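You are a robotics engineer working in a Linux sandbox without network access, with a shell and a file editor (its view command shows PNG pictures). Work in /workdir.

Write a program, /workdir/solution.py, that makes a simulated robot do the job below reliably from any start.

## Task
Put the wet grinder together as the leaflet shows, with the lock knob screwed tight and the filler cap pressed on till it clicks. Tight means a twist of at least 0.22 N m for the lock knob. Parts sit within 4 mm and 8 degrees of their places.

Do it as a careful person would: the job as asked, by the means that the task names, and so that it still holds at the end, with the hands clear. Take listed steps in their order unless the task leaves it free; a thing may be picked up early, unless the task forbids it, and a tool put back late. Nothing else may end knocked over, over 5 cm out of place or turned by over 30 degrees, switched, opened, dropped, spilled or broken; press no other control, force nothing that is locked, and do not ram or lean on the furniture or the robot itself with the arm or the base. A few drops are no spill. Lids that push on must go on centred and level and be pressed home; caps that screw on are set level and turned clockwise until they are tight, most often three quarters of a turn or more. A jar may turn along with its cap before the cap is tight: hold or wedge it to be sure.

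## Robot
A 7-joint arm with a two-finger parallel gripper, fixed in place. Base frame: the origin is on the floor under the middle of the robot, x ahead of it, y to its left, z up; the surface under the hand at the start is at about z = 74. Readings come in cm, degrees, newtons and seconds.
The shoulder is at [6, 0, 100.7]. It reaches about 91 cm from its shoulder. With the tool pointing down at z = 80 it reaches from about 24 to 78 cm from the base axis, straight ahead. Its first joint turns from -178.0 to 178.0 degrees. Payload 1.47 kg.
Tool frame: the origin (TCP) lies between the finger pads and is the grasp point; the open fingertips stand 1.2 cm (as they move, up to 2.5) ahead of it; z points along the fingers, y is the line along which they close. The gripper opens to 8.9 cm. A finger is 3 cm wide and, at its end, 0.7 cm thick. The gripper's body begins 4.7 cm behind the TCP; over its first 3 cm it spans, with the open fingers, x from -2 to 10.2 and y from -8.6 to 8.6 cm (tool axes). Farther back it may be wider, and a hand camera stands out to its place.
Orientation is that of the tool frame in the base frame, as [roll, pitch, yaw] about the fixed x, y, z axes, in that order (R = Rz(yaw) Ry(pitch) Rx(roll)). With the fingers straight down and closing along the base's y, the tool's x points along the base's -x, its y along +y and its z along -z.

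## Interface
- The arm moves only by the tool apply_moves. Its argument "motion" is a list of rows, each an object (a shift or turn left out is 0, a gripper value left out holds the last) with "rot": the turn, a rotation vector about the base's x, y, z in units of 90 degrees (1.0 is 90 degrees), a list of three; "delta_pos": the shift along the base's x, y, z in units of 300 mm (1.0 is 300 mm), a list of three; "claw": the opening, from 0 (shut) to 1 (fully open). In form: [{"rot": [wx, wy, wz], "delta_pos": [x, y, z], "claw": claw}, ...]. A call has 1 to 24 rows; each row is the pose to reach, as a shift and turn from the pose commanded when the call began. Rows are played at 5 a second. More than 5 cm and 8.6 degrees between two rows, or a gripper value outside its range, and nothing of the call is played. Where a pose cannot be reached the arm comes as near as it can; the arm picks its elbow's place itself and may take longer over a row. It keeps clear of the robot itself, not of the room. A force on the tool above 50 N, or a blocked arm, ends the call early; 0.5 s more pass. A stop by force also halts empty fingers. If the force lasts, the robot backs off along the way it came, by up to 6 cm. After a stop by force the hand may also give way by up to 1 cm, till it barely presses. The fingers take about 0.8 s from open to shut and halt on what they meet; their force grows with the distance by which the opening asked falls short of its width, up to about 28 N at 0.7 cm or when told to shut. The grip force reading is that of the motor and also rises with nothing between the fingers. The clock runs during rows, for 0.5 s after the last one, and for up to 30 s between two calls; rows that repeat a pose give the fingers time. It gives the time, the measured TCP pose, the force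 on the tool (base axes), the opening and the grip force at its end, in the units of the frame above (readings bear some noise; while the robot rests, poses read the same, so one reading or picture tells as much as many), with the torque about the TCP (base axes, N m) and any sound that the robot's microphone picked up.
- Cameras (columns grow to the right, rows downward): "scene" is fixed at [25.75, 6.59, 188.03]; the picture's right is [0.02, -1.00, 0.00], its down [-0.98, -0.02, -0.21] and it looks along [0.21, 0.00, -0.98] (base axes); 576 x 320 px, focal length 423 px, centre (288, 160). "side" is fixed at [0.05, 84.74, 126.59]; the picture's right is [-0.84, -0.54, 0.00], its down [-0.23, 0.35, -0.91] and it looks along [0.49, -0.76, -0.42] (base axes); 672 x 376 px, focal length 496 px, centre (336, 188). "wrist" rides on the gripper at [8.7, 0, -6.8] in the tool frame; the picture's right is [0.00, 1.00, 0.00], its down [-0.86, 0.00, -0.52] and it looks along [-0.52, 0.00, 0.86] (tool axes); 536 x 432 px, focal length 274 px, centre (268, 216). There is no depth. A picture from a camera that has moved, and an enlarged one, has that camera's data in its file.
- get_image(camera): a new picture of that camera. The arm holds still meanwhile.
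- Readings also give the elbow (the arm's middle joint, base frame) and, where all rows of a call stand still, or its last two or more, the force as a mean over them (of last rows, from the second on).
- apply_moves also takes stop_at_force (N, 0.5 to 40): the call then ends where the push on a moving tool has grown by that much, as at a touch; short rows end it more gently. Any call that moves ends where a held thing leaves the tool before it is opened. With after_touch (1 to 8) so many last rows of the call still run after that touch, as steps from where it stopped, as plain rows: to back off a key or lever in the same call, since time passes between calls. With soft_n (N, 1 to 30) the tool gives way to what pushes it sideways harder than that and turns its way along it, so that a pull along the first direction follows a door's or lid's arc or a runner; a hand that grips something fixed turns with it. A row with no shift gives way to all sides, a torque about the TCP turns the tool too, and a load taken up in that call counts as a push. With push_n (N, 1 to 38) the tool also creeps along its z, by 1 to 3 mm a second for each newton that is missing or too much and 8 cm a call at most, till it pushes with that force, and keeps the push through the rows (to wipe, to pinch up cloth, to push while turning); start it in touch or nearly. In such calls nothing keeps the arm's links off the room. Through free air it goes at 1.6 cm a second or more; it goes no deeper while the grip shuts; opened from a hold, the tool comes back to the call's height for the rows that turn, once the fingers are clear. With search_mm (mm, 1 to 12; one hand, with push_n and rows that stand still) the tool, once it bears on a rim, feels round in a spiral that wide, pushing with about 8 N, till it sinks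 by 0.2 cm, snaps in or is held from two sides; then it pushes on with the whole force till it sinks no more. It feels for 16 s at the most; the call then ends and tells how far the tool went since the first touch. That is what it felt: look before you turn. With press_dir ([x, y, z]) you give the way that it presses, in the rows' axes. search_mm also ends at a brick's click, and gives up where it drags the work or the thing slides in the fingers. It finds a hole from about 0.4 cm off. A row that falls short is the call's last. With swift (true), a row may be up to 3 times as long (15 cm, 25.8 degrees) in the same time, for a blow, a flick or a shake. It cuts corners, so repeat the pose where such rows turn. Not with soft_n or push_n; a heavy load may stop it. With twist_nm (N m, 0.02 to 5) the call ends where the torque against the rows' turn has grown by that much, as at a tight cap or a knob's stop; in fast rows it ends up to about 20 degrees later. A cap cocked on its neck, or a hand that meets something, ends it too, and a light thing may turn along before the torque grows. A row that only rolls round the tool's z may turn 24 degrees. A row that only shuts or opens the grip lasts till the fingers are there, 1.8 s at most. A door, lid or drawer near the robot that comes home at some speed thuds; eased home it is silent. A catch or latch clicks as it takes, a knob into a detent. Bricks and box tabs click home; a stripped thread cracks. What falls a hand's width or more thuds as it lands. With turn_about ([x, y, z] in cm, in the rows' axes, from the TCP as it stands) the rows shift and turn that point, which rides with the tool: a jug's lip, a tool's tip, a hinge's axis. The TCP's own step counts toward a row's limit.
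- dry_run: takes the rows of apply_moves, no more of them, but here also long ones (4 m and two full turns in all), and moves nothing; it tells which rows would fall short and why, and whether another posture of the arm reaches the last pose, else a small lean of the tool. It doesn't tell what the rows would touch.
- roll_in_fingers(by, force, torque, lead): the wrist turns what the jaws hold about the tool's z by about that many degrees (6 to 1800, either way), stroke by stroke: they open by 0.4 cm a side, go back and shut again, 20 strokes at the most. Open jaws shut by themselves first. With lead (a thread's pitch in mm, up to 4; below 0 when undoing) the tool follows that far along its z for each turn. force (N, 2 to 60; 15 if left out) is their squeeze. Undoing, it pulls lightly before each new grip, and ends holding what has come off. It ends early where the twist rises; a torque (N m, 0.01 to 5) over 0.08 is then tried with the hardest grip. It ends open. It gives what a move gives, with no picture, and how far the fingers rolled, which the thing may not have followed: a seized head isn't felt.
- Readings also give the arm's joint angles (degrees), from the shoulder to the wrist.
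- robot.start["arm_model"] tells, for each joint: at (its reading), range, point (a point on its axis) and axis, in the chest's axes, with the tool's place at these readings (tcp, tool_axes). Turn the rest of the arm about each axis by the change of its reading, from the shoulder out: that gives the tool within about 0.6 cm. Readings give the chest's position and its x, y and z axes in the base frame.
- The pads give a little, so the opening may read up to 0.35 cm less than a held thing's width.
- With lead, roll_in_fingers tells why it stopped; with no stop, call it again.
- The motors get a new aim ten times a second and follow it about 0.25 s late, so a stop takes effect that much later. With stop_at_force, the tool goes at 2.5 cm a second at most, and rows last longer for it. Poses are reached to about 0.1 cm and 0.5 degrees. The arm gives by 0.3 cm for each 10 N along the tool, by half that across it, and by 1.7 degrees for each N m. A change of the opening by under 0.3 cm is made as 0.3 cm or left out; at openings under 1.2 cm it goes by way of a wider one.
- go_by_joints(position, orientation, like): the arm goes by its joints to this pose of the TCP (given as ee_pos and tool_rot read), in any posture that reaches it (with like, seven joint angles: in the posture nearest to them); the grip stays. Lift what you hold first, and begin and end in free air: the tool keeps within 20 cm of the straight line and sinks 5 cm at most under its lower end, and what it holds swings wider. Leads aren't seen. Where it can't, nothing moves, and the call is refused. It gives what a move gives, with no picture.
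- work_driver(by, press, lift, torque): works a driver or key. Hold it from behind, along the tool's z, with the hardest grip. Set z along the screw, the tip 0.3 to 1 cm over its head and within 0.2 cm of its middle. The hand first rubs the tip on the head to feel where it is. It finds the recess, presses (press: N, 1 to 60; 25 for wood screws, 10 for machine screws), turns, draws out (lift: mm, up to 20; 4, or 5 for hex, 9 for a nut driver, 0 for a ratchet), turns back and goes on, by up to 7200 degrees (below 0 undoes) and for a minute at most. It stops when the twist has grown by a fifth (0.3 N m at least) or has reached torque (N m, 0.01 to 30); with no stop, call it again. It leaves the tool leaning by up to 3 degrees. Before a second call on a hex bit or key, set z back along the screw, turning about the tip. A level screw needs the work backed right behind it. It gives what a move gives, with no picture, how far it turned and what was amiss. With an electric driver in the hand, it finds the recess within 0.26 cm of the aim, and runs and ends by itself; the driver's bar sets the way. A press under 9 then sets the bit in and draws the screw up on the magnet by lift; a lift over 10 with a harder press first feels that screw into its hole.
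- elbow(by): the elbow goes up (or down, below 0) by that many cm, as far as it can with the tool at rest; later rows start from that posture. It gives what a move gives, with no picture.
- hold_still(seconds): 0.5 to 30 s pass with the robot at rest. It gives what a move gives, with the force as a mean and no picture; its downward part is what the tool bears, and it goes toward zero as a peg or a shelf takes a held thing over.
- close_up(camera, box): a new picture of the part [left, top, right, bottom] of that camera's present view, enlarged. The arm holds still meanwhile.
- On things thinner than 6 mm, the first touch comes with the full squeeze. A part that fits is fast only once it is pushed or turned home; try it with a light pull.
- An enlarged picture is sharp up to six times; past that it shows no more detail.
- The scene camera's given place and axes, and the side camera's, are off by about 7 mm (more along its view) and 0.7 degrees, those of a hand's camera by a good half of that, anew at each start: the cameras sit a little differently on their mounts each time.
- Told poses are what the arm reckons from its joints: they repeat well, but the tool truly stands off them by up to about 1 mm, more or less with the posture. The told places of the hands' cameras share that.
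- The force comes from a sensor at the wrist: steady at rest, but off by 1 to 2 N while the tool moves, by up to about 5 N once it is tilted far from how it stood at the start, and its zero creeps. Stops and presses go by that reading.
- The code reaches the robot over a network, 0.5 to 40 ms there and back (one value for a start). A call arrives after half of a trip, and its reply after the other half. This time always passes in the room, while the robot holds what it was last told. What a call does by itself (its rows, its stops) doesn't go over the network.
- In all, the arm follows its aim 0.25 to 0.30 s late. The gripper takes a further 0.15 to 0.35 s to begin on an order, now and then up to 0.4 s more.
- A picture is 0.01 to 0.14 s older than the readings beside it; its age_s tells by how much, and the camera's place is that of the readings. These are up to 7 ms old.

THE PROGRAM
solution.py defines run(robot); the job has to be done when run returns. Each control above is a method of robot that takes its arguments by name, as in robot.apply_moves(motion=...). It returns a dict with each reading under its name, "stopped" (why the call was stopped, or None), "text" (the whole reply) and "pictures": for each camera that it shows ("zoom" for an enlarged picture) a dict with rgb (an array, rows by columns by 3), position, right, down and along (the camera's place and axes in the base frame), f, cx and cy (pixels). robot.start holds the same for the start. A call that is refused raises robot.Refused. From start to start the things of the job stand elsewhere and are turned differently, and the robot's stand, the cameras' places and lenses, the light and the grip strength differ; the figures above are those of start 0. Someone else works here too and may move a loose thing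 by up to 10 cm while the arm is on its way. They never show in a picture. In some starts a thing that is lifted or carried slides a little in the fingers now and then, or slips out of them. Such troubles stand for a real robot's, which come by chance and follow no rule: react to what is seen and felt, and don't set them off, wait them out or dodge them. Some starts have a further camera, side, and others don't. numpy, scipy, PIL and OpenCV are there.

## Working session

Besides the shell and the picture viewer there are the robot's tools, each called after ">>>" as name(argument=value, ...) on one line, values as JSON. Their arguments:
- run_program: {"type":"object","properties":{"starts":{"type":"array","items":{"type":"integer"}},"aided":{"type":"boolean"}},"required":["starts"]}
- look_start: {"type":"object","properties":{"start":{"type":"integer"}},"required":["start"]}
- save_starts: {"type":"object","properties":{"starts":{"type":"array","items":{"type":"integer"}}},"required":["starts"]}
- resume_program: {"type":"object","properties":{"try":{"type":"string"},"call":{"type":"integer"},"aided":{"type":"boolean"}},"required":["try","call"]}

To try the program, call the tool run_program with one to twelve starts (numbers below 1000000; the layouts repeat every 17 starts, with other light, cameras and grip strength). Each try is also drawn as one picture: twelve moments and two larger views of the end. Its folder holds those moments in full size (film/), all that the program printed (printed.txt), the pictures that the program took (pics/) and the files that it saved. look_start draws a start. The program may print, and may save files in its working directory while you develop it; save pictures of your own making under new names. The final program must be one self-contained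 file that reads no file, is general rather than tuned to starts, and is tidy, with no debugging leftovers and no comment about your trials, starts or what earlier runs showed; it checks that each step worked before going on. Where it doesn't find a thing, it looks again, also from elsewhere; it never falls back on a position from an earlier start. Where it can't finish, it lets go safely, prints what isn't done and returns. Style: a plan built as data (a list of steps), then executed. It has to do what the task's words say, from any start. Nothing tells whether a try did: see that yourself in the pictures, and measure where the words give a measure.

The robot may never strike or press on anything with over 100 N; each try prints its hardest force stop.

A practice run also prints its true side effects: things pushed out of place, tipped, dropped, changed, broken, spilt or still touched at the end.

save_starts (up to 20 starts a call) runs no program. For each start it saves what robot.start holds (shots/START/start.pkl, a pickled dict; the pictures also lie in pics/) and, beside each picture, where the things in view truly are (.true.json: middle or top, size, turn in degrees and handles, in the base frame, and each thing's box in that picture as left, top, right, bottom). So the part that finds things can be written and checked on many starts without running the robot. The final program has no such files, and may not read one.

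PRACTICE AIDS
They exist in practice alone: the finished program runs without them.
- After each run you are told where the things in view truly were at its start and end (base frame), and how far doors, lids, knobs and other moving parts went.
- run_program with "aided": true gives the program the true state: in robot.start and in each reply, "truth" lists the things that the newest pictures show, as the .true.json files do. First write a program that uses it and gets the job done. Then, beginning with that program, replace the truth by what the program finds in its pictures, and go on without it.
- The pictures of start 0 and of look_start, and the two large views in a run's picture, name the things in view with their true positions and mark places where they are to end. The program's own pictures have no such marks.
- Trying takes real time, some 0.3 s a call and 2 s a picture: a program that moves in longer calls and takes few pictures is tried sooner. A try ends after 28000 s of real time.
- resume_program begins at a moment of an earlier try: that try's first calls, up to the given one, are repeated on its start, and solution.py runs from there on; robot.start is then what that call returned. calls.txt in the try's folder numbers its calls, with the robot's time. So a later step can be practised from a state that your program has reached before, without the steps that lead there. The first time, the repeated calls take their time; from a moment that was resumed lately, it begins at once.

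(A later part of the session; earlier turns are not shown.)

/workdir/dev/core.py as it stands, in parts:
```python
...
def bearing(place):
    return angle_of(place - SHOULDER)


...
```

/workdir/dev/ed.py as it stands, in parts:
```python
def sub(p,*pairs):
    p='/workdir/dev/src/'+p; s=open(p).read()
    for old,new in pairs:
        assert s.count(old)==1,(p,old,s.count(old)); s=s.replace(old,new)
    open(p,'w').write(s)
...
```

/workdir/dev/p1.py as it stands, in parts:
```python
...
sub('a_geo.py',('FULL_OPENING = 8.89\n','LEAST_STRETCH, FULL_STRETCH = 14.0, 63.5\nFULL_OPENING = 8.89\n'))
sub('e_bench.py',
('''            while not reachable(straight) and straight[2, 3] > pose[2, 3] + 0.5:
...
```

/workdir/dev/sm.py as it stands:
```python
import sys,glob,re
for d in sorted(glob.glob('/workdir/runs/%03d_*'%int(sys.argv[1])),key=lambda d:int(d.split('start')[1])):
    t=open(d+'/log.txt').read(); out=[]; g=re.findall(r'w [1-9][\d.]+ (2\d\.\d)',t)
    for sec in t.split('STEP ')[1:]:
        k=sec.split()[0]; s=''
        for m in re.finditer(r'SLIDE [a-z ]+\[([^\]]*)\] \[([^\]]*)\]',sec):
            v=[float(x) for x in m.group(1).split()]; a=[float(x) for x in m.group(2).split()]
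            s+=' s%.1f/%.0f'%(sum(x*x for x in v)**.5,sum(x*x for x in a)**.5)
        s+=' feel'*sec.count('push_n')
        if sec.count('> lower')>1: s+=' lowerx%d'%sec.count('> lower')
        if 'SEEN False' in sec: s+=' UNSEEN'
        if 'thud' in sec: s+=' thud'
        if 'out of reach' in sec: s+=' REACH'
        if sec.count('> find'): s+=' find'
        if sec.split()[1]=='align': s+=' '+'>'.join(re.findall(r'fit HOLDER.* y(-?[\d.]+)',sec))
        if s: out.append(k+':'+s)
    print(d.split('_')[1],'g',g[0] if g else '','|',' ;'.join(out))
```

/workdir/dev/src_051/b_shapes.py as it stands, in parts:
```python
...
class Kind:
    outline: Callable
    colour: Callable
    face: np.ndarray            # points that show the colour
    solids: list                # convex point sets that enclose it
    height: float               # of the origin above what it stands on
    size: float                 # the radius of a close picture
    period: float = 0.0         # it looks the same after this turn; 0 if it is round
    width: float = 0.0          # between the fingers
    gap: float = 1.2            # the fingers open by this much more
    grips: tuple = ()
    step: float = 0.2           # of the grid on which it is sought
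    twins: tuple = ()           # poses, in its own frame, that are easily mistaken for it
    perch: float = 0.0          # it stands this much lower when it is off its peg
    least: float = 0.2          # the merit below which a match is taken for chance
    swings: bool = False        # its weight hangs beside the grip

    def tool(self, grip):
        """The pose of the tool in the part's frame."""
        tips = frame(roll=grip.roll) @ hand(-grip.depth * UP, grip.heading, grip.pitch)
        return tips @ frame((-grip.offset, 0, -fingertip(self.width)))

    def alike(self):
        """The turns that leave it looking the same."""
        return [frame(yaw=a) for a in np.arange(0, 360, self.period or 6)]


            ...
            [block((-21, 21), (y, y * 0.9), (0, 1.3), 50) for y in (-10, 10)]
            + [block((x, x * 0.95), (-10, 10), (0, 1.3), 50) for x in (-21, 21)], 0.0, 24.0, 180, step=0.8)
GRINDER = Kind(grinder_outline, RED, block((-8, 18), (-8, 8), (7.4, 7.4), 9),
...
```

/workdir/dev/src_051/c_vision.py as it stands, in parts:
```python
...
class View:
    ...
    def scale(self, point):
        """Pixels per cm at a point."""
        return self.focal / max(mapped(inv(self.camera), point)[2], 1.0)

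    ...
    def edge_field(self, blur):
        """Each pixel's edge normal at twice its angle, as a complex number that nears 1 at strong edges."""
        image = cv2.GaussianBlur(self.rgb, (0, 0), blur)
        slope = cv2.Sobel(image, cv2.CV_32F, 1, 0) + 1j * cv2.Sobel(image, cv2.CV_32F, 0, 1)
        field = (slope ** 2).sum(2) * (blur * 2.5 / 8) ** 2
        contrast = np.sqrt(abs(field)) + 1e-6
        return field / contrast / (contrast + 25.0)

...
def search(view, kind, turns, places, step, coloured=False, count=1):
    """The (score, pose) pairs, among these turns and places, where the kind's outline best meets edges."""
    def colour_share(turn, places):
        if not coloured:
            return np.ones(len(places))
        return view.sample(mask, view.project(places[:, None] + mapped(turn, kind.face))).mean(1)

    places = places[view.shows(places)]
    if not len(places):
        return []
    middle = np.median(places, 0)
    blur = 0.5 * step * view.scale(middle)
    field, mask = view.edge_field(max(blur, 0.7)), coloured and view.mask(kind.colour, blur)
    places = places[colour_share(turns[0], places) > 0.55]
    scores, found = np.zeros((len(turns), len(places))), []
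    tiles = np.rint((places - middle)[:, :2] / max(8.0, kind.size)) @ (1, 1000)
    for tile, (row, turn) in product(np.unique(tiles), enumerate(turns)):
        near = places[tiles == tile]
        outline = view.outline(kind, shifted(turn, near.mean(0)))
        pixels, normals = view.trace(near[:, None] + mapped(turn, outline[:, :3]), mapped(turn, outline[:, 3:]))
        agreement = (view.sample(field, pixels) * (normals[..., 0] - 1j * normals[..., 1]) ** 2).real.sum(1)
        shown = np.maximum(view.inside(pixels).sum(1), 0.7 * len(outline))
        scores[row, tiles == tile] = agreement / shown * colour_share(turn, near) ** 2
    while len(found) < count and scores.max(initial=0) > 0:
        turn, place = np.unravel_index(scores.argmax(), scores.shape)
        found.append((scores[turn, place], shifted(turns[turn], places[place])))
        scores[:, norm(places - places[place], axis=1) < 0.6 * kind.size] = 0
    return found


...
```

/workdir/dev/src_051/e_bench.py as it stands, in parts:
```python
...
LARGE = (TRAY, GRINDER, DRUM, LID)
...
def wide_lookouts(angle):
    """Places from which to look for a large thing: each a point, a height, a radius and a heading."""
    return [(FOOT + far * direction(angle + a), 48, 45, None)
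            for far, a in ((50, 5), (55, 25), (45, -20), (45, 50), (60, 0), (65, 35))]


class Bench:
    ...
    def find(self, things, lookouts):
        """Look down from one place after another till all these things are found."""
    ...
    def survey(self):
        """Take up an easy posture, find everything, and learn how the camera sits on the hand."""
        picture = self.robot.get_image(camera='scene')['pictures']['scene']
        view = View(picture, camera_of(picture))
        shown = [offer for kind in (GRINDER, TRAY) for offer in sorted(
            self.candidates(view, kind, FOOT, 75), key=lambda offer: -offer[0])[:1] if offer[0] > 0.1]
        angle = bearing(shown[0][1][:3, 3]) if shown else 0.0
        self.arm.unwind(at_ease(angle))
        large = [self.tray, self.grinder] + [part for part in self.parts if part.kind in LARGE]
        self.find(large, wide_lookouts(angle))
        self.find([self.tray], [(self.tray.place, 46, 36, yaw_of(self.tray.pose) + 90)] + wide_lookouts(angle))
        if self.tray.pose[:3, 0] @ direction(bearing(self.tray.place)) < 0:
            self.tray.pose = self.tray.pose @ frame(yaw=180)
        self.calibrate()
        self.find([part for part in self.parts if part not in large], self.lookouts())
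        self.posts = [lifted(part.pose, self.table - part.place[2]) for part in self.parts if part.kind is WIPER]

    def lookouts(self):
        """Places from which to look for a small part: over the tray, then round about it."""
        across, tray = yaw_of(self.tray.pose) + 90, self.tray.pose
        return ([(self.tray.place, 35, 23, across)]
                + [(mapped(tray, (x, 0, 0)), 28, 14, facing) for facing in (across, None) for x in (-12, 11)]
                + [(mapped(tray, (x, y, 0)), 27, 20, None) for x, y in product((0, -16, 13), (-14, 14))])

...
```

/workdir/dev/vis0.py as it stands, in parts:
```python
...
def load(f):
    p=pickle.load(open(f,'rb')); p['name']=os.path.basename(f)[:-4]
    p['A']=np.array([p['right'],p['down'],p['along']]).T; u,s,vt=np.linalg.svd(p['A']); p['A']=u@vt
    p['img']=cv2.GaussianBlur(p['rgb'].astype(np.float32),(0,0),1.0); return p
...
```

>>> run_program(starts=[54,56,64,65,66,67,68,69,70,71,72,73])

```text
start 54: the program ran to its end; ended at 389 s after 145 calls; force stops 0; side effects: none; picture: runs/051_start54/film.png
truly, at the start (base frame, cm): wet grinder middle [25.7, 48.7, 85.6], turned -46.0 degrees; drive ring middle [47.4, 42.4, 75.0], turned -45.0 degrees; grinder drum middle [2.5, 61.4, 79.4], turned -41.0 degrees; nylon washer middle [55.5, 34.3, 75.4], turned -45.0 degrees; roller holder middle [42.1, 35.0, 77.3], turned -45.0 degrees; roller stone middle [30.7, 25.2, 78.2], turned -45.0 degrees; batter wiper middle [35.9, 29.9, 77.7], turned -135.0 degrees; roller stone middle [37.2, 18.6, 78.2], turned -45.0 degrees; batter wiper middle [41.5, 24.2, 77.7], turned -135.0 degrees; pressure plate middle [48.9, 28.8, 75.2], turned -45.0 degrees; steel spring middle [51.5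, 37.6, 75.3], turned -45.0 degrees; drum lid middle [18.7, 80.3, 77.9], turned -42.0 degrees; lock knob middle [53.0, 47.4, 75.5], turned -45.0 degrees; filler cap middle [59.5, 40.4, 75.1], turned -45.0 degrees; teal tray middle [44.9, 32.2, 76.7], turned -45.0 degrees
truly, at the end (base frame, cm): wet grinder middle [25.7, 48.7, 85.6], turned -46.0 degrees; drive ring middle [22.1, 45.4, 82.1], turned 59.0 degrees; grinder drum middle [22.1, 45.3, 88.1], turned -77.0 degrees; nylon washer middle [55.5, 34.3, 75.4], turned -45.0 degrees; roller holder middle [42.1, 35.0, 77.3], turned -45.0 degrees; roller stone middle [30.7, 25.2, 78.2], turned -45.0 degrees; batter wiper middle [35.9, 29.9, 77.7], turned -135.0 degrees; roller stone middle [37.2, 18.6, 78.2], turned -45.0 degrees; batter wiper middle [41.5, 24.2, 77.7], turned -135.0 degrees; pressure plate middle [48.9, 28.8, 75.2], turned -45.0 degrees; steel spring middle [51.5, 37.6, 75.3], turned -45.0 degrees; drum lid middle [18.7, 80.3, 77.9], turned -42.0 degrees; lock knob middle [53.0, 47.4, 75.5], turned -45.0 degrees; filler cap middle [59.5, 40.4, 75.1], turned -45.0 degrees
survey bench: not found: drum, lid
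place drum: it slipped out of the fingers
place nylon washer: there is no room to grip it
place nylon washer: there is no room to grip it
place nylon washer: there is no room to grip it
place nylon washer: there is no room to grip it
place nylon washer: there is no room to grip it
Giving up: could not place the nylon washer.  Not done: place nylon washer, place roller holder, align roller holder, place first stone, place second stone, place first wiper, place second wiper, place pressure plate, place spring, place lock knob, tighten lock knob, place lid, place filler cap, press filler cap

start 56: the program ran to its end; ended at 916 s after 521 calls; force stops 0; side effects: none; picture: runs/051_start56/film.png
truly, at the start (base frame, cm): wet grinder middle [36.3, 34.4, 85.6], turned -45.0 degrees; drive ring middle [62.5, 28.1, 75.0], turned -45.0 degrees; grinder drum middle [15.6, 47.4, 79.4], turned -45.0 degrees; nylon washer middle [70.6, 20.0, 75.4], turned -45.0 degrees; roller holder middle [57.1, 20.7, 77.3], turned -45.0 degrees; roller stone middle [45.7, 11.0, 78.2], turned -45.0 degrees; batter wiper middle [50.9, 15.7, 77.7], turned -135.0 degrees; roller stone middle [52.2, 4.4, 78.2], turned -45.0 degrees; batter wiper middle [56.5, 10.0, 77.7], turned -135.0 degrees; pressure plate middle [64.0, 14.6, 75.2], turned -45.0 degrees; steel spring middle [66.5, 23.3, 75.3], turned -45.0 degrees; drum lid middle [31.1, 67.8, 77.9], turned -56.0 degrees; lock knob middle [68.2, 33.1, 75.5], turned -45.0 degrees; filler cap middle [74.6, 26.1, 75.1], turned -45.0 degrees
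truly, at the end (base frame, cm): wet grinder middle [36.3, 34.4, 85.6], turned -45.0 degrees; drive ring middle [32.9, 31.0, 82.1], turned 143.0 degrees; grinder drum middle [32.9, 31.0, 88.1], turned -71.0 degrees; nylon washer middle [32.8, 30.9, 91.3], turned -25.0 degrees; roller holder middle [32.8, 31.0, 89.4], turned -47.0 degrees; roller stone middle [36.4, 27.4, 88.3], turned -44.0 degrees; batter wiper middle [37.2, 35.0, 88.1], turned -47.0 degrees; roller stone middle [29.2, 34.6, 88.3], turned 136.0 degrees; batter wiper middle [28.4, 26.9, 88.1], turned 133.0 degrees; pressure plate middle [32.8, 30.9, 93.2], turned -9.0 degrees; steel spring middle [32.8, 31.0, 94.9], turned -18.0 degrees; drum lid middle [32.8, 30.9, 96.6], turned -75.0 degrees; lock knob middle [32.8, 30.9, 97.0], turned -66.0 degrees; filler cap middle [32.8, 30.9, 100.1], turned 108.0 degrees

start 64: the program ran to its end; ended at 895 s after 515 calls; force stops 0; side effects: none; picture: runs/051_start64/film.png
truly, at the start (base frame, cm): wet grinder middle [60.4, 2.2, 85.6], turned -87.0 degrees; drive ring middle [68.5, -19.1, 75.0], turned -92.0 degrees; grinder drum middle [49.9, 28.8, 79.4], turned -83.0 degrees; nylon washer middle [68.1, -30.6, 75.4], turned -92.0 degrees; roller holder middle [59.5, -20.2, 77.3], turned -92.0 degrees; roller stone middle [44.5, -18.5, 78.2], turned -92.0 degrees; batter wiper middle [51.5, -19.1, 77.7], turned 178.0 degrees; roller stone middle [44.1, -27.8, 78.2], turned -92.0 degrees; batter wiper middle [51.2, -27.1, 77.7], turned 178.0 degrees; pressure plate middle [59.6, -29.5, 75.2], turned -92.0 degrees; steel spring middle [67.8, -25.4, 75.3], turned -92.0 degrees; drum lid middle [74.6, 28.2, 77.9], turned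 -92.0 degrees; lock knob middle [76.0, -19.9, 75.5], turned -92.0 degrees; filler cap middle [75.3, -29.4, 75.1], turned -92.0 degrees
truly, at the end (base frame, cm): wet grinder middle [60.4, 2.2, 85.6], turned -87.0 degrees; drive ring middle [55.5, 2.0, 82.1], turned -102.0 degrees; grinder drum middle [55.5, 2.0, 88.1], turned -106.0 degrees; nylon washer middle [55.5, 2.0, 91.3], turned -68.0 degrees; roller holder middle [55.4, 2.0, 89.4], turned -88.0 degrees; roller stone middle [55.2, 7.1, 88.3], turned 93.0 degrees; batter wiper middle [61.4, 2.1, 88.1], turned -88.0 degrees; roller stone middle [55.7, -3.0, 88.3], turned -87.0 degrees; batter wiper middle [49.5, 1.8, 88.1], turned 92.0 degrees; pressure plate middle [55.5, 2.0, 93.2], turned -69.0 degrees; steel spring middle [55.4, 2.0, 94.9], turned -68.0 degrees; drum lid middle [55.5, 2.0, 96.6], turned -114.0 degrees; lock knob middle [55.4, 2.0, 97.0], turned -172.0 degrees; filler cap middle [55.5, 2.0, 100.2], turned -24.0 degrees

start 65: the program ran to its end; ended at 873 s after 493 calls; force stops 0; side effects: none; picture: runs/051_start65/film.png
truly, at the start (base frame, cm): wet grinder middle [29.4, 45.5, 85.6], turned -43.0 degrees; drive ring middle [51.2, 37.9, 75.0], turned -44.0 degrees; grinder drum middle [6.1, 57.0, 79.4], turned -41.0 degrees; nylon washer middle [59.5, 30.0, 75.4], turned -44.0 degrees; roller holder middle [46.1, 30.4, 77.3], turned -44.0 degrees; roller stone middle [34.9, 20.3, 78.2], turned -44.0 degrees; batter wiper middle [40.0, 25.2, 77.7], turned -134.0 degrees; roller stone middle [41.6, 13.9, 78.2], turned -44.0 degrees; batter wiper middle [45.7, 19.6, 77.7], turned -134.0 degrees; pressure plate middle [53.0, 24.4, 75.2], turned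 -44.0 degrees; steel spring middle [55.4, 33.2, 75.3], turned -44.0 degrees; drum lid middle [21.4, 78.1, 77.9], turned -45.0 degrees; lock knob middle [56.7, 43.0, 75.5], turned -44.0 degrees; filler cap middle [63.4, 36.2, 75.1], turned -44.0 degrees; teal tray middle [48.9, 27.6, 76.7], turned -44.0 degrees
truly, at the end (base frame, cm): wet grinder middle [29.4, 45.5, 85.6], turned -43.0 degrees; drive ring middle [25.9, 41.9, 82.1], turned 62.0 degrees; grinder drum middle [26.0, 41.9, 88.1], turned -80.0 degrees; roller holder middle [26.0, 41.9, 89.4], turned -45.0 degrees; roller stone middle [29.6, 38.4, 88.3], turned -44.0 degrees; batter wiper middle [30.2, 46.1, 88.1], turned -45.0 degrees; roller stone middle [22.3, 45.4, 88.3], turned 137.0 degrees; batter wiper middle [21.7, 37.7, 88.1], turned 135.0 degrees; pressure plate middle [26.0, 41.8, 93.2], turned -5.0 degrees; drum lid middle [26.0, 41.9, 96.6], turned -58.0 degrees; lock knob middle [26.0, 41.8, 97.0], turned -71.0 degrees; filler cap middle [26.0, 41.9, 100.1], turned 128.0 degrees

start 66: the program ran to its end; ended at 854 s after 483 calls; force stops 0; side effects: none; picture: runs/051_start66/film.png
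truly, at the start (base frame, cm): wet grinder middle [50.0, 8.3, 85.6], turned -92.0 degrees; drive ring middle [59.5, -13.8, 75.0], turned -89.0 degrees; grinder drum middle [39.5, 33.7, 79.4], turned -92.0 degrees; nylon washer middle [59.7, -25.3, 75.4], turned -89.0 degrees; roller holder middle [50.5, -15.4, 77.3], turned -89.0 degrees; roller stone middle [35.5, -14.6, 78.2], turned -89.0 degrees; batter wiper middle [42.5, -14.8, 77.7], turned -179.0 degrees; roller stone middle [35.7, -23.9, 78.2], turned -89.0 degrees; batter wiper middle [42.6, -22.8, 77.7], turned -179.0 degrees; pressure plate middle [51.2, -24.6, 75.2], turned -89.0 degrees; steel spring middle [59.1, -20.1, 75.3], turned -89.0 degrees; drum lid middle [65.9, 35.1, 77.9], turned -76.0 degrees; lock knob middle [67.0, -14.2, 75.5], turned -89.0 degrees; filler cap middle [66.9, -23.7, 75.1], turned -89.0 degrees
truly, at the end (base frame, cm): wet grinder middle [50.0, 8.3, 85.6], turned -92.0 degrees; grinder drum middle [45.2, 8.5, 88.1], turned -134.0 degrees; roller holder middle [45.1, 8.4, 89.4], turned -93.0 degrees; roller stone middle [45.0, 3.4, 88.3], turned -90.0 degrees; batter wiper middle [51.1, 8.1, 88.1], turned -93.0 degrees; roller stone middle [45.2, 13.5, 88.3], turned 89.0 degrees; batter wiper middle [39.1, 8.8, 88.1], turned 87.0 degrees; pressure plate middle [45.1, 8.5, 93.2], turned -61.0 degrees; drum lid middle [45.2, 8.6, 96.6], turned -95.0 degrees; filler cap middle [45.2, 8.6, 100.1], turned -88.0 degrees
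place drive ring: it slipped out of the fingers

start 67: the program ran to its end; ended at 894 s after 521 calls; force stops 0; side effects: none; picture: runs/051_start67/film.png
truly, at the start (base frame, cm): wet grinder middle [42.3, 36.4, 85.6], turned -48.0 degrees; drive ring middle [61.5, 28.3, 75.0], turned -45.0 degrees; grinder drum middle [17.4, 45.6, 79.4], turned -44.0 degrees; nylon washer middle [69.7, 20.2, 75.4], turned -45.0 degrees; roller holder middle [56.2, 20.9, 77.3], turned -45.0 degrees; roller stone middle [44.8, 11.0, 78.2], turned -45.0 degrees; batter wiper middle [50.0, 15.8, 77.7], turned -135.0 degrees; roller stone middle [51.4, 4.5, 78.2], turned -45.0 degrees; batter wiper middle [55.7, 10.1, 77.7], turned -135.0 degrees; pressure plate middle [63.1, 14.7, 75.2], turned -45.0 degrees; steel spring middle [65.6, 23.5, 75.3], turned -45.0 degrees; drum lid middle [33.1, 69.0, 77.9], turned -23.0 degrees; lock knob middle [67.2, 33.2, 75.5], turned -45.0 degrees; filler cap middle [73.7, 26.3, 75.1], turned -45.0 degrees
truly, at the end (base frame, cm): wet grinder middle [42.3, 36.4, 85.6], turned -48.0 degrees; grinder drum middle [38.6, 33.1, 88.1], turned -61.0 degrees; roller holder middle [38.6, 33.1, 89.4], turned -50.0 degrees; roller stone middle [42.0, 29.3, 88.3], turned -47.0 degrees; batter wiper middle [43.2, 37.0, 88.1], turned -50.0 degrees; roller stone middle [35.2, 36.9, 88.3], turned 132.0 degrees; batter wiper middle [34.0, 29.3, 88.1], turned 130.0 degrees; pressure plate middle [38.6, 33.0, 93.2], turned -24.0 degrees; drum lid middle [38.6, 33.1, 96.6], turned -41.0 degrees; filler cap middle [38.6, 33.1, 100.1], turned -63.0 degrees

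start 68: the program ran to its end; ended at 856 s after 494 calls; force stops 0; side effects: none; picture: runs/051_start68/film.png
truly, at the start (base frame, cm): wet grinder middle [49.3, 10.5, 85.6], turned -87.0 degrees; drive ring middle [60.3, -9.5, 75.0], turned -91.0 degrees; grinder drum middle [39.8, 37.6, 79.4], turned -88.0 degrees; nylon washer middle [60.2, -21.0, 75.4], turned -91.0 degrees; roller holder middle [51.3, -10.9, 77.3], turned -91.0 degrees; roller stone middle [36.3, -9.6, 78.2], turned -91.0 degrees; batter wiper middle [43.3, -10.0, 77.7], turned 179.0 degrees; roller stone middle [36.2, -18.9, 78.2], turned -91.0 degrees; batter wiper middle [43.2, -18.0, 77.7], turned 179.0 degrees; pressure plate middle [51.7, -20.1, 75.2], turned -91.0 degrees; steel spring middle [59.8, -15.8, 75.3], turned -91.0 degrees; drum lid middle [63.5, 37.2, 77.9], turned -94.0 degrees; lock knob middle [67.8, -10.1, 75.5], turned -91.0 degrees; filler cap middle [67.4, -19.6, 75.1], turned -91.0 degrees; teal tray middle [51.3, -14.9, 76.7], turned -91.0 degrees
truly, at the end (base frame, cm): wet grinder middle [49.3, 10.5, 85.6], turned -87.0 degrees; drive ring middle [44.4, 10.2, 82.1], turned 8.0 degrees; grinder drum middle [44.4, 10.3, 88.1], turned -130.0 degrees; roller holder middle [44.3, 10.3, 89.4], turned -90.0 degrees; roller stone middle [44.5, 5.2, 88.3], turned -87.0 degrees; batter wiper middle [50.3, 10.3, 88.1], turned -90.0 degrees; roller stone middle [44.2, 15.4, 88.3], turned 93.0 degrees; batter wiper middle [38.4, 10.4, 88.1], turned 90.0 degrees; pressure plate middle [44.3, 10.2, 93.2], turned -56.0 degrees; drum lid middle [44.4, 10.2, 96.6], turned -109.0 degrees; filler cap middle [44.4, 10.2, 100.1], turned -58.0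 degrees

start 69: the program ran to its end; ended at 846 s after 487 calls; force stops 0; side effects: none; picture: runs/051_start69/film.png
truly, at the start (base frame, cm): wet grinder middle [45.0, 17.9, 85.6], turned -85.0 degrees; drive ring middle [55.1, -4.4, 75.0], turned -88.0 degrees; grinder drum middle [34.5, 42.5, 79.4], turned -90.0 degrees; nylon washer middle [55.5, -15.9, 75.4], turned -88.0 degrees; roller holder middle [46.2, -6.2, 77.3], turned -88.0 degrees; roller stone middle [31.1, -5.5, 78.2], turned -88.0 degrees; batter wiper middle [38.1, -5.7, 77.7], turned -178.0 degrees; roller stone middle [31.4, -14.8, 78.2], turned -88.0 degrees; batter wiper middle [38.4, -13.7, 77.7], turned -178.0 degrees; pressure plate middle [47.0, -15.4, 75.2], turned -88.0 degrees; steel spring middle [54.8, -10.7, 75.3], turned -88.0 degrees; drum lid middle [59.9, 45.4, 77.9], turned -85.0 degrees; lock knob middle [62.6, -4.6, 75.5], turned -88.0 degrees; filler cap middle [62.6, -14.1, 75.1], turned -88.0 degrees; teal tray middle [46.3, -10.2, 76.7], turned -88.0 degrees; leaflet middle [79.9, -12.5, 87.3], turned -92.0 degrees
truly, at the end (base frame, cm): wet grinder middle [45.0, 17.9, 85.6], turned -85.0 degrees; drive ring middle [40.2, 17.5, 82.1], turned 6.0 degrees; grinder drum middle [40.1, 17.5, 88.1], turned -116.0 degrees; nylon washer middle [40.1, 17.6, 91.3], turned -44.0 degrees; roller holder middle [40.1, 17.5, 89.4], turned -85.0 degrees; roller stone middle [40.6, 12.5, 88.3], turned -85.0 degrees; batter wiper middle [46.1, 18.0, 88.1], turned -85.0 degrees; roller stone middle [39.6, 22.6, 88.3], turned 96.0 degrees; batter wiper middle [34.1, 17.0, 88.1], turned 95.0 degrees; pressure plate middle [40.0, 17.5, 93.2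], turned -42.0 degrees; steel spring middle [40.1, 17.5, 94.9], turned -41.0 degrees; drum lid middle [40.3, 17.6, 96.6], turned -100.0 degrees; lock knob middle [40.1, 17.5, 97.0], turned 135.0 degrees; filler cap middle [40.3, 17.6, 100.1], turned -70.0 degrees

start 70: the program ran to its end; ended at 912 s after 528 calls; force stops 0; side effects: none; picture: runs/051_start70/film.png
truly, at the start (base frame, cm): wet grinder middle [36.6, -33.9, 85.6], turned -137.0 degrees; drive ring middle [31.8, -58.0, 75.0], turned -135.0 degrees; grinder drum middle [50.9, -12.0, 79.4], turned -135.0 degrees; nylon washer middle [23.7, -66.1, 75.4], turned -135.0 degrees; roller holder middle [24.4, -52.7, 77.3], turned -135.0 degrees; roller stone middle [14.6, -41.3, 78.2], turned -135.0 degrees; batter wiper middle [19.3, -46.5, 77.7], turned 135.0 degrees; roller stone middle [8.0, -47.9, 78.2], turned -135.0 degrees; batter wiper middle [13.6, -52.1, 77.7], turned 135.0 degrees; pressure plate middle [18.2, -59.5, 75.2], turned -135.0 degrees; steel spring middle [27.0, -62.1, 75.3], turned -135.0 degrees; drum lid middle [71.0, -28.5, 77.9], turned -138.0 degrees; lock knob middle [36.8, -63.6, 75.5], turned -135.0 degrees; filler cap middle [29.8, -70.1, 75.1], turned -135.0 degrees; teal tray middle [21.6, -55.5, 76.7], turned -135.0 degrees
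truly, at the end (base frame, cm): wet grinder middle [36.6, -33.9, 85.6], turned -137.0 degrees; drive ring middle [33.3, -30.3, 82.1], turned -111.0 degrees; grinder drum middle [33.3, -30.2, 88.1], turned -156.0 degrees; nylon washer middle [33.2, -30.3, 91.3], turned -106.0 degrees; roller holder middle [33.3, -30.3, 89.4], turned -139.0 degrees; roller stone middle [37.0, -26.9, 88.3], turned 44.0 degrees; batter wiper middle [37.2, -34.8, 88.1], turned -139.0 degrees; roller stone middle [29.5, -33.8, 88.3], turned -136.0 degrees; batter wiper middle [29.3, -25.8, 88.1], turned 41.0 degrees; pressure plate middle [33.2, -30.3, 93.2], turned -119.0 degrees; drum lid middle [33.3, -30.4, 96.6], turned -154.0 degrees; lock knob middle [33.2, -30.3, 97.0], turned -157.0 degrees; filler cap middle [33.3, -30.4, 100.1], turned -128.0 degrees
place drum: it slipped out of the fingers
place lid: it is not where it was

start 71: the program ran to its end; ended at 850 s after 490 calls; force stops 0; side effects: none; picture: runs/051_start71/film.png
truly, at the start (base frame, cm): wet grinder middle [25.7, 48.7, 85.6], turned -46.0 degrees; drive ring middle [47.4, 42.4, 75.0], turned -45.0 degrees; grinder drum middle [2.5, 61.4, 79.4], turned -41.0 degrees; nylon washer middle [55.5, 34.3, 75.4], turned -45.0 degrees; roller holder middle [42.1, 35.0, 77.3], turned -45.0 degrees; roller stone middle [30.7, 25.2, 78.2], turned -45.0 degrees; batter wiper middle [35.9, 29.9, 77.7], turned -135.0 degrees; roller stone middle [37.2, 18.6, 78.2], turned -45.0 degrees; batter wiper middle [41.5, 24.2, 77.7], turned -135.0 degrees; pressure plate middle [48.9, 28.8, 75.2], turned -45.0 degrees; steel spring middle [51.5, 37.6, 75.3], turned -45.0 degrees; drum lid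 middle [18.7, 80.3, 77.9], turned -42.0 degrees; lock knob middle [53.0, 47.4, 75.5], turned -45.0 degrees; filler cap middle [59.5, 40.4, 75.1], turned -45.0 degrees
truly, at the end (base frame, cm): wet grinder middle [25.7, 48.7, 85.6], turned -46.0 degrees; grinder drum middle [22.2, 45.2, 88.1], turned -76.0 degrees; roller holder middle [22.1, 45.3, 89.4], turned -50.0 degrees; roller stone middle [25.5, 41.5, 88.3], turned -46.0 degrees; batter wiper middle [26.7, 49.1, 88.1], turned -50.0 degrees; roller stone middle [18.7, 49.1, 88.3], turned 134.0 degrees; batter wiper middle [17.5, 41.5, 88.1], turned 130.0 degrees; pressure plate middle [22.2, 45.3, 93.2], turned -18.0 degrees; steel spring middle [22.0, 45.4, 94.9], turned -23.0 degrees; drum lid middle [22.1, 45.3, 96.6], turned -57.0 degrees; filler cap middle [22.1, 45.3, 100.1], turned 65.0 degrees

start 72: the program ran to its end; ended at 991 s after 576 calls; force stops 0; side effects: none; picture: runs/051_start72/film.png
truly, at the start (base frame, cm): wet grinder middle [39.0, 39.6, 85.6], turned -48.0 degrees; drive ring middle [62.1, 34.4, 75.0], turned -44.0 degrees; grinder drum middle [16.6, 53.5, 79.4], turned -46.0 degrees; nylon washer middle [70.4, 26.4, 75.4], turned -44.0 degrees; roller holder middle [56.9, 26.9, 77.3], turned -44.0 degrees; roller stone middle [45.7, 16.9, 78.2], turned -44.0 degrees; batter wiper middle [50.8, 21.6, 77.7], turned -134.0 degrees; roller stone middle [52.4, 10.4, 78.2], turned -44.0 degrees; batter wiper middle [56.6, 16.1, 77.7], turned -134.0 degrees; pressure plate middle [63.9, 20.8, 75.2], turned -44.0 degrees; steel spring middle [66.3, 29.6, 75.3], turned -44.0 degrees; drum lid middle [35.9, 72.4, 77.9], turned -49.0 degrees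; lock knob middle [67.7, 39.4, 75.5], turned -44.0 degrees; filler cap middle [74.3, 32.6, 75.1], turned -44.0 degrees; teal tray middle [59.8, 24.1, 76.7], turned -44.0 degrees
truly, at the end (base frame, cm): wet grinder middle [39.0, 39.6, 85.6], turned -48.0 degrees; drive ring middle [35.3, 36.4, 82.1], turned 147.0 degrees; grinder drum middle [35.3, 36.4, 88.1], turned -71.0 degrees; nylon washer middle [35.3, 36.4, 91.3], turned -39.0 degrees; roller holder middle [35.3, 36.4, 89.4], turned -51.0 degrees; roller stone middle [38.6, 32.5, 88.3], turned -48.0 degrees; batter wiper middle [40.0, 40.1, 88.1], turned -51.0 degrees; roller stone middle [31.9, 40.3, 88.3], turned 132.0 degrees; batter wiper middle [30.6, 32.6, 88.1], turned 129.0 degrees; pressure plate middle [35.3, 36.3, 93.2], turned -17.0 degrees; steel spring middle [35.3, 36.3, 94.9], turned -18.0 degrees; drum lid middle [35.3, 36.4, 96.6], turned -61.0 degrees; filler cap middle [35.3, 36.4, 100.1], turned -26.0 degrees
place second stone: it slipped out of the fingers

start 73: the program ran to its end; ended at 893 s after 523 calls; force stops 0; side effects: none; picture: runs/051_start73/film.png
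truly, at the start (base frame, cm): wet grinder middle [36.3, 34.4, 85.6], turned -45.0 degrees; drive ring middle [62.5, 28.1, 75.0], turned -45.0 degrees; grinder drum middle [15.6, 47.4, 79.4], turned -45.0 degrees; nylon washer middle [70.6, 20.0, 75.4], turned -45.0 degrees; roller holder middle [57.1, 20.7, 77.3], turned -45.0 degrees; roller stone middle [45.7, 11.0, 78.2], turned -45.0 degrees; batter wiper middle [50.9, 15.7, 77.7], turned -135.0 degrees; roller stone middle [52.2, 4.4, 78.2], turned -45.0 degrees; batter wiper middle [56.5, 10.0, 77.7], turned -135.0 degrees; pressure plate middle [64.0, 14.6, 75.2], turned -45.0 degrees; steel spring middle [66.5, 23.3, 75.3], turned -45.0 degrees; drum lid middle [31.1, 67.8, 77.9], turned -56.0 degrees; lock knob middle [68.2, 33.1, 75.5], turned -45.0 degrees; filler cap middle [74.6, 26.1, 75.1], turned -45.0 degrees
truly, at the end (base frame, cm): wet grinder middle [36.3, 34.4, 85.6], turned -45.0 degrees; drive ring middle [32.8, 31.0, 82.1], turned 94.0 degrees; grinder drum middle [32.9, 31.0, 88.1], turned -72.0 degrees; nylon washer middle [32.8, 30.9, 91.3], turned -16.0 degrees; roller holder middle [32.8, 30.9, 89.4], turned -48.0 degrees; roller stone middle [36.4, 27.2, 88.3], turned -45.0 degrees; batter wiper middle [37.2, 35.0, 88.1], turned -48.0 degrees; roller stone middle [29.3, 34.6, 88.3], turned 135.0 degrees; batter wiper middle [28.4, 26.9, 88.1], turned 132.0 degrees; pressure plate middle [32.9, 31.0, 93.2], turned -10.0 degrees; steel spring middle [32.8, 30.9, 94.9], turned -21.0 degrees; drum lid middle [32.9, 31.0, 96.6], turned -77.0 degrees; filler cap middle [32.9, 31.0, 100.1], turned -13.0 degrees
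```

```bash
cd /workdir/dev; python sm.py 51; sed -n '1,/STEP 0/p' /workdir/runs/051_start54/log.txt | grep -v "STUD" | grep -E "^[>!]|fit (DRUM|LID|TRAY|GRIND)" | awk '!/fit/ || /q0\.[5-9]|q1/' | cut -c1-150 | head -90
```

```text
start54 g 21.1 | 1: s0.1/1 s2.4/0 s1.3/0 feel feel
start56 g 27.7 | 0: lowerx2 ;4: -133.5
start64 g 28.5 | 0: lowerx2 ;4: -176.6
start65 g 28.1 | 1: s0.5/0 ;4: -132.7
start66 g 23.3 | 4: 179.9 ;6: s0.7/6 ;14: s0.5/0
start67 g 24.1 | 0: lowerx2 ;1: s1.6/0 s0.5/0 s0.8/0 ;4: -137.1
start68 g 27.5 | 1: s0.1/0 ;4: -176.4
start69 g 28.0 | 4: -174.6
start70 g 22.1 | 0: lowerx2 ;1: s1.6/0 ;4: 134.5
start71 g 23.8 | 1: s0.2/0 s2.3/0 ;4: -134.7
start72 g 27.8 | 0: lowerx2 ;1: s0.3/0 ;3: feel ;4: -142.0>-137.5 ;6: s0.1/1 ;10: s0.3/0
start73 g 27.3 | 0: lowerx2 ;4: -134.3
> survey calls 0 views 0
> find calls 1 views 1
   fit GRINDER [3] [30.13 51.79 72.18] y-41.7 t0.0 d [ 0.68  1.35 -1.82] q0.61
   fit DRUM [3] [55.7  33.11 82.18] y0.0 t0.0 d [ 0.1   0.11 -0.22] q0.58
   fit LID [3] [62.55 53.9  82.26] y0.0 t0.0 d [-0.05 -0.35  0.46] q0.51
   fit TRAY [5] [44.8  32.35 73.45] y45.2 t0.0 d [-0.52  0.28 -0.55] q1.00
   fit TRAY [5] [56.6  44.27 73.45] y45.4 t0.0 d [ 0.87  0.2  -0.55] q0.53
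   fit GRINDER [5] [22.02 45.52 73.81] y44.4 t0.0 d [-0.9   0.65 -0.19] q0.85
   fit GRINDER [5] [29.81 53.28 73.28] y-135.8 t0.0 d [-0.17  1.6  -0.72] q0.56
   fit DRUM [5] [52.35 34.81 81.99] y0.0 t0.0 d [ 0.18  0.08 -0.41] q0.51
   fit DRUM [5] [46.71 30.17 81.93] y0.0 t0.0 d [ 0.28 -0.05 -0.47] q0.56
   fit DRUM [6] [52.42 34.29 82.22] y0.0 t0.0 d [ 0.17 -0.21 -0.18] q0.58
   fit DRUM [6] [46.97 29.79 81.92] y0.0 t0.0 d [ 0.22  0.04 -0.48] q0.62
   fit DRUM [6] [18.28 48.66 82.72] y0.0 t0.0 d [ 0.03 -0.09  0.32] q0.60
   fit DRUM [7] [74.73 55.86 82.71] y0.0 t0.0 d [-0.01 -0.18  0.31] q0.53
! find not found: drum, lid lk 0.23
! survey not found: drum, lid lk 0.23
> recover calls 8 views 7
> survey calls 10 views 7
   fit GRINDER [8] [20.81 44.96 74.11] y43.2 t0.0 d [0.41 0.16 0.11] q0.83
   fit GRINDER [8] [28.17 51.84 74.24] y-136.8 t0.0 d [0.72 0.23 0.24] q0.63
   fit GRINDER [8] [31.7  55.33 73.51] y-137.0 t0.0 d [ 0.1   0.93 -0.49] q0.55
   fit GRINDER [8] [23.99 48.11 73.55] y43.1 t0.0 d [-0.1   0.01 -0.45] q0.61
> find calls 11 views 8
   fit TRAY [9] [44.66 32.37 73.62] y45.2 t0.0 d [ 0.01 -0.3  -0.38] q0.95
   fit TRAY [9] [54.63 43.17 74.19] y46.0 t0.0 d [-0.42  0.1   0.19] q0.61
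   fit GRINDER [9] [21.9  45.47 73.8 ] y44.3 t0.0 d [ 0.46 -0.01 -0.2 ] q0.89
   fit GRINDER [9] [28.57 52.03 73.17] y-135.8 t0.0 d [ 0.07 -0.25 -0.83] q0.55
   fit GRINDER [9] [25.83 47.63 75.24] y45.3 t0.0 d [-0.56 -0.64  1.24] q0.50
   fit DRUM [9] [ 2.05 61.68 81.58] y0.0 t0.0 d [-0.4   0.26 -0.82] q0.99
   fit DRUM [9] [49.4  36.62 82.28] y0.0 t0.0 d [-0.05 -0.05 -0.12] q0.58
   fit DRUM [9] [57.89 63.76 81.87] y0.0 t0.0 d [ 0.45  0.09 -0.53] q0.55
   fit LID [10] [18.42 80.77 81.  ] y0.0 t0.0 d [ 0.4   0.41 -0.8 ] q0.90
> find calls 13 views 10
   fit TRAY [11] [43.24 34.04 73.59] y45.4 t0.0 d [ 0.18  0.07 -0.41] q0.64
> calibrate calls 15 views 11
> find calls 15 views 11
   fit GRINDER [12] [30.24 51.45 75.87] y-135.1 t0.0 d [-0.06  0.28  1.87] q0.54
   fit GRINDER [12] [25.23 48.79 73.19] y44.5 t0.0 d [-0.11 -0.48 -0.81] q0.59
   fit GRINDER [13] [21.89 45.55 73.88] y44.3 t0.0 d [ 0.23  0.26 -0.12] q0.95
   fit GRINDER [13] [28.44 51.94 73.77] y-135.6 t0.0 d [-0.28 -0.15 -0.23] q0.51
> find calls 27 views 21
```

```bash
cd /workdir/dev; python - <<'EOF'
import pickle,numpy as np
np.set_printoptions(precision=1,suppress=True)
for k in (0,2):
    s=pickle.load(open('/workdir/runs/051_start54/state%02d.pkl'%k,'rb'))
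    print({n:(p[:3,3].round(1).tolist(),st) for n,(p,st) in s['things'].items()}); print([p[:3,3] for p in s['posts']])
EOF
cat t9.py
```

```text
{'drive ring': ([47.3, 42.4, 75.6], False), 'drum': ([2.0, 61.7, 82.4], False), 'nylon washer': ([55.4, 34.3, 75.7], False), 'roller holder': ([42.0, 35.0, 80.3], False), 'first stone': ([31.0, 24.8, 78.2], False), 'second stone': ([37.6, 18.1, 78.2], False), 'first wiper': ([34.1, 31.6, 81.0], False), 'second wiper': ([39.7, 26.0, 81.0], False), 'pressure plate': ([48.8, 28.9, 76.1], False), 'spring': ([51.3, 37.6, 76.2], False), 'lock knob': ([53.0, 47.4, 76.7], False), 'lid': ([18.4, 80.8, 81.8], False), 'filler cap': ([59.5, 40.5, 75.8], False), 'spindle': ([22.1, 45.3, 97.3], False), 'tray': ([43.2, 34.0, 74.0], False), 'grinder': ([22.1, 45.3, 74.0], False)}
[array([34.1, 31.6, 74. ]), array([39.7, 26. , 74. ])]
{'drive ring': ([22.0, 45.3, 82.6], True), 'drum': ([22.0, 45.3, 91.0], True), 'nylon washer': ([55.4, 34.3, 75.7], False), 'roller holder': ([42.0, 35.0, 80.3], False), 'first stone': ([31.0, 24.8, 78.2], False), 'second stone': ([37.6, 18.1, 78.2], False), 'first wiper': ([34.1, 31.6, 81.0], False), 'second wiper': ([39.7, 26.0, 81.0], False), 'pressure plate': ([48.8, 28.9, 76.1], False), 'spring': ([51.3, 37.6, 76.2], False), 'lock knob': ([53.0, 47.4, 76.7], False), 'lid': ([18.4, 80.8, 81.8], False), 'filler cap': ([59.5, 40.5, 75.8], False), 'spindle': ([22.0, 45.3, 97.3], False), 'tray': ([43.2, 34.0, 74.0], False), 'grinder': ([22.1, 45.3, 74.0], False)}
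[array([34.1, 31.6, 74. ]), array([39.7, 26. , 74. ])]
from ld import *
l=[]
for a in sys.argv[3:]:
    r,i=a.rsplit('/',1); i=int(i); F=fits(r); v=V(r,i); f=[x for x in F if i in x[1] and len(x[1])<3 and x[0]!='?']
    f=sorted(f,key=lambda x:-x[3][1])[:1]
    l.append(overlay(v,[(getattr(core,x[0]),x[3][0],(0,255,0)) for x in f],int(sys.argv[2]),a+' '+' '.join('%s %.2f'%(x[0][:5],x[3][1]) for x in f)))
sheet(l,int(sys.argv[1]))
```

```bash
cd /workdir/dev; python t9.py 2 700 51:54/11 51:54/9 51:54/1 51:54/8; cat ld.py
```

```text
import sys,glob,pickle,os
sys.path.insert(0,'/workdir/dev')
from core import *
import core
np.set_printoptions(precision=2, suppress=True, linewidth=220)
def rundir(r):
    a,_,b=str(r).partition(':'); return glob.glob('/workdir/runs/%03d_start%s'%(int(a),b or '*'))[0]
def V(r,i):
    d,m,t,o=pickle.load(open(rundir(r)+'/v%03d.pkl'%i,'rb')); d['rgb']=cv2.imdecode(d['jpg'],1); v=View(d,m,t,o); v.id=i; return v
def fits(r):
    f=open(rundir(r)+'/fits.pkl','rb'); L=[]
    while True:
        try: L.append(pickle.load(f))
        except EOFError: return L
def overlay(v,items,W=300,text=''):
    im=v.rgb[:,:,::-1].astype(np.uint8).copy(); s=W/im.shape[1]; im=cv2.resize(im,(W,int(W*432/536)),interpolation=cv2.INTER_AREA); sc=np.array(im.shape[1::-1])/v.size
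    for kind,pose,col in items:
        o=v.outline(kind,pose); P=mapped(pose,o[:,:3])
        for u,w in ((v.project(P)+.5)*sc-.5)[v.shows(P)]: cv2.circle(im,(int(u*16),int(w*16)),14,col,-1,cv2.LINE_AA,4)
    cv2.putText(im,text,(3,14),0,0.45,(0,255,255),1); return im
def sheet(l,n=6,out='/workdir/dev/m1.png'):
    while len(l)%n: l.append(np.zeros_like(l[0]))
    cv2.imwrite(out,np.vstack([np.hstack(l[i:i+n]) for i in range(0,len(l),n)]))
def show(p): return '%s y%.1f t%.1f'%(p[:3,3],yaw_of(p),np.degrees(np.arccos(min(1,abs(p[2,2])))))
class FakeRobot:
    def __init__(s,start=0): s.start=pickle.load(open('/workdir/shots/%d/start.pkl'%start,'rb'))
def fitter(r,k):
    S=pickle.load(open(rundir(r)+'/state%02d.pkl'%k,'rb')); f=Fitter(FakeRobot()); b=f.bench
    b.arm.lens,b.posts,b.table=S['lens'],S['posts'],S['table']
    for t in (*b.parts,b.tray,b.grinder,b.spindle): t.pose,t.seated=S['things'][t.name]
    return f
```

View /workdir/dev/m1.png

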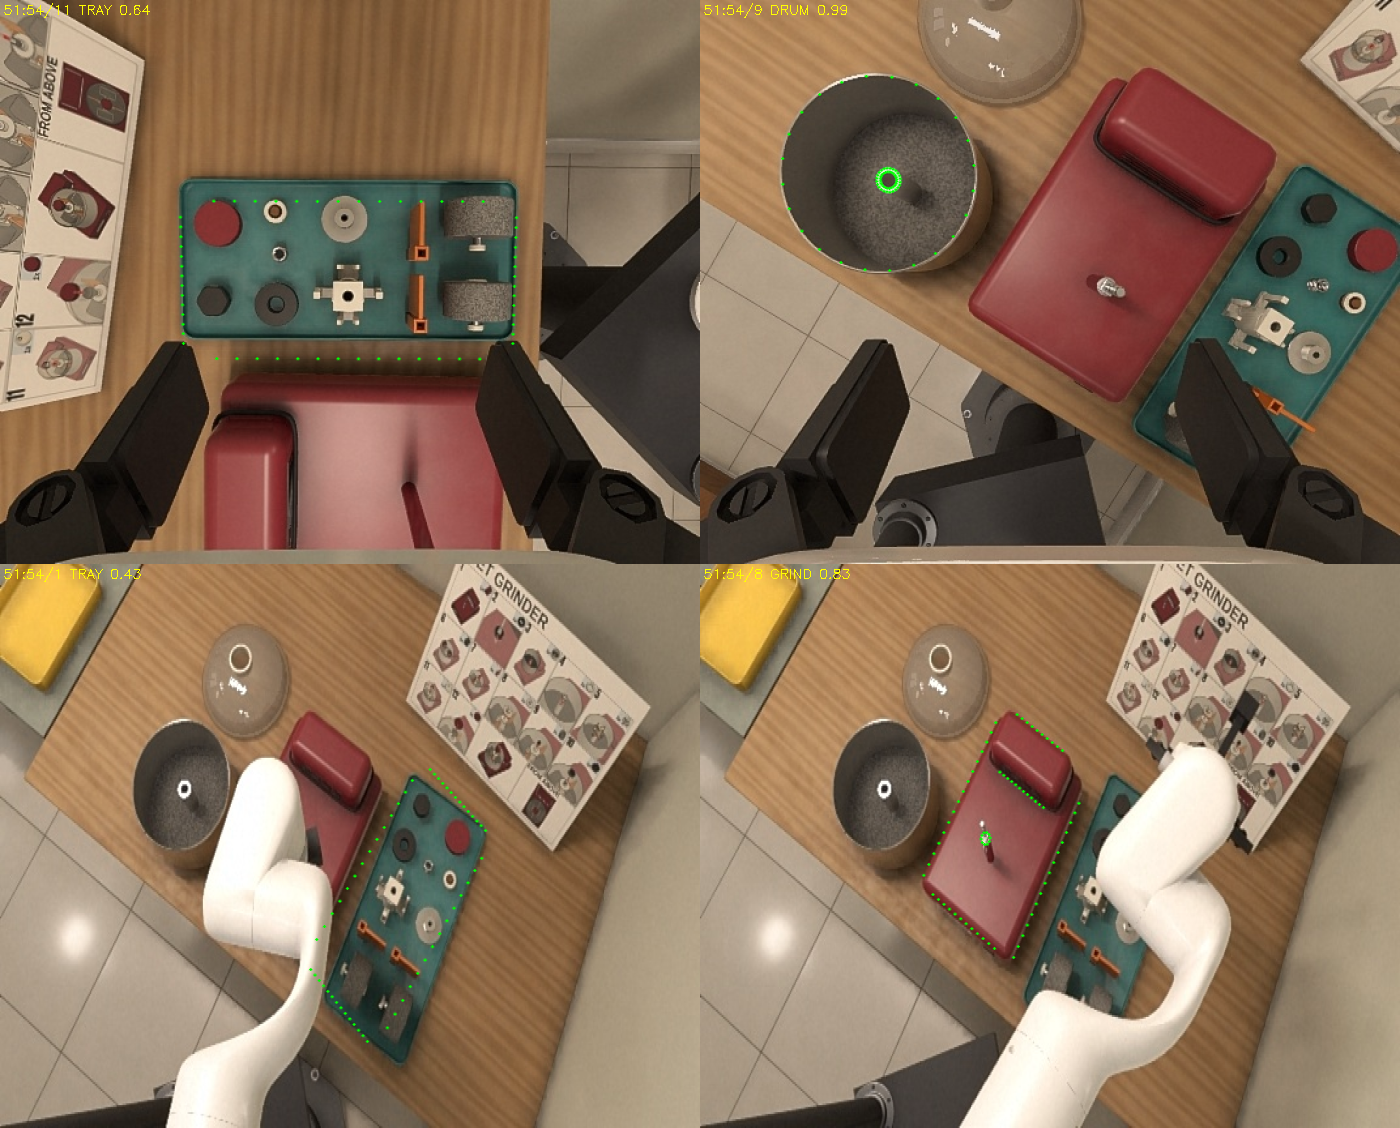

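```bash
cd /workdir/dev; cat t18.py; cat > p2.py <<'EOF'
from ed import *
sub('b_shapes.py',
('''    least: float = 0.2 ''','''    clutter: float = 0.0        # things on it hide patches of its colour of this radius
    least: float = 0.2 '''),
('0.0, 24.0, 180, step=0.8)','0.0, 24.0, 180, step=0.8,\n            clutter=2.0)'))
sub('c_vision.py',
('''    blur = 0.5 * step * view.scale(middle)
    field, mask = view.edge_field(max(blur, 0.7)), coloured and view.mask(kind.colour, blur)
''','''    blur, spread = view.scale(middle) * (0.5 * step + np.array([0, kind.clutter]))
    field, mask = view.edge_field(max(blur, 0.7)), coloured and view.mask(kind.colour, spread)
'''))
sub('e_bench.py',
('''((50, 5), (55, 25), (45, -20), (45, 50), (60, 0), (65, 35))''','''((50, 5), (55, 25), (45, -20), (45, 50), (60, 0), (65, 35), (50, -50), (55, 75))'''),
('''        large = [self.tray, self.grinder] + [part for part in self.parts if part.kind in LARGE]
        self.find(large, wide_lookouts(angle))
''','''        self.find([self.tray, self.grinder], wide_lookouts(angle))
        angle = bearing(self.grinder.place)
        self.find([part for part in self.parts if part.kind in LARGE], wide_lookouts(angle))
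'''),
('''if part not in large], self.lookouts())''','''if part.kind not in LARGE], self.lookouts())'''))
EOF
python p2.py; python build.py dbg.py; ls /workdir/runs/051_start54 | grep -v "^v\|^state"
```

```text
from merit import *
import time
tot=collections.defaultdict(list)
for run in sys.argv[1:]:
  for d in sorted(glob.glob('/workdir/runs/%03d_*'%int(run))):
    s=int(d.split('start')[1]); r='%s:%d'%(run,s)
    if not os.path.exists(d+'/state00.pkl'): continue
    b=fitter(r,0).bench; F=fits(r); line=r; t0=time.time()
    for group,i in (([t for t in b.known() if t.kind not in LARGE],[x for x in F if x[0]=='KNOB'][0][1][0]),([t for t in b.known() if t.kind in LARGE],2)):
      v=V(r,i); large=group[0].kind in LARGE
      for K in dict.fromkeys(t.kind for t in group):
        T=[t.pose for t in group if t.kind is K]; name=[t.name for t in group if t.kind is K][0].split()[-1]
        C=b.candidates(v,K,(b.tray.place+b.grinder.place)/2 if large else b.tray.place,58 if large else 27,[t for t in b.known() if t.kind in LARGE])
        tol=2.5 if large else 0.9
        ok=lambda p,t: norm((p-t)[:2,3])<tol and (not K.period or K is KNOB or abs((yaw_of(p)-yaw_of(t)+K.period/2)%K.period-K.period/2)<12)
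        tr=[max([m for m,p in C if ok(p,t)] or [0]) for t in T if v.shows(t[None,:3,3])[0]]
        f=max([m for m,p in C if all(norm((p-t.pose)[:2,3])>2.5 for t in group if t.kind is K)] or [0])
        for t in tr: tot[name].append((round(float(t),2),round(float(f),2),r))
for n,L in tot.items(): print(n,len(L),'med %.2f'%np.median([x[0] for x in L]),'low',sorted(L)[:3],'false',sorted(x[1] for x in L)[-3:])
calls.txt
film
film.png
fits.pkl
log.txt
pics
printed.txt
solution.py
```

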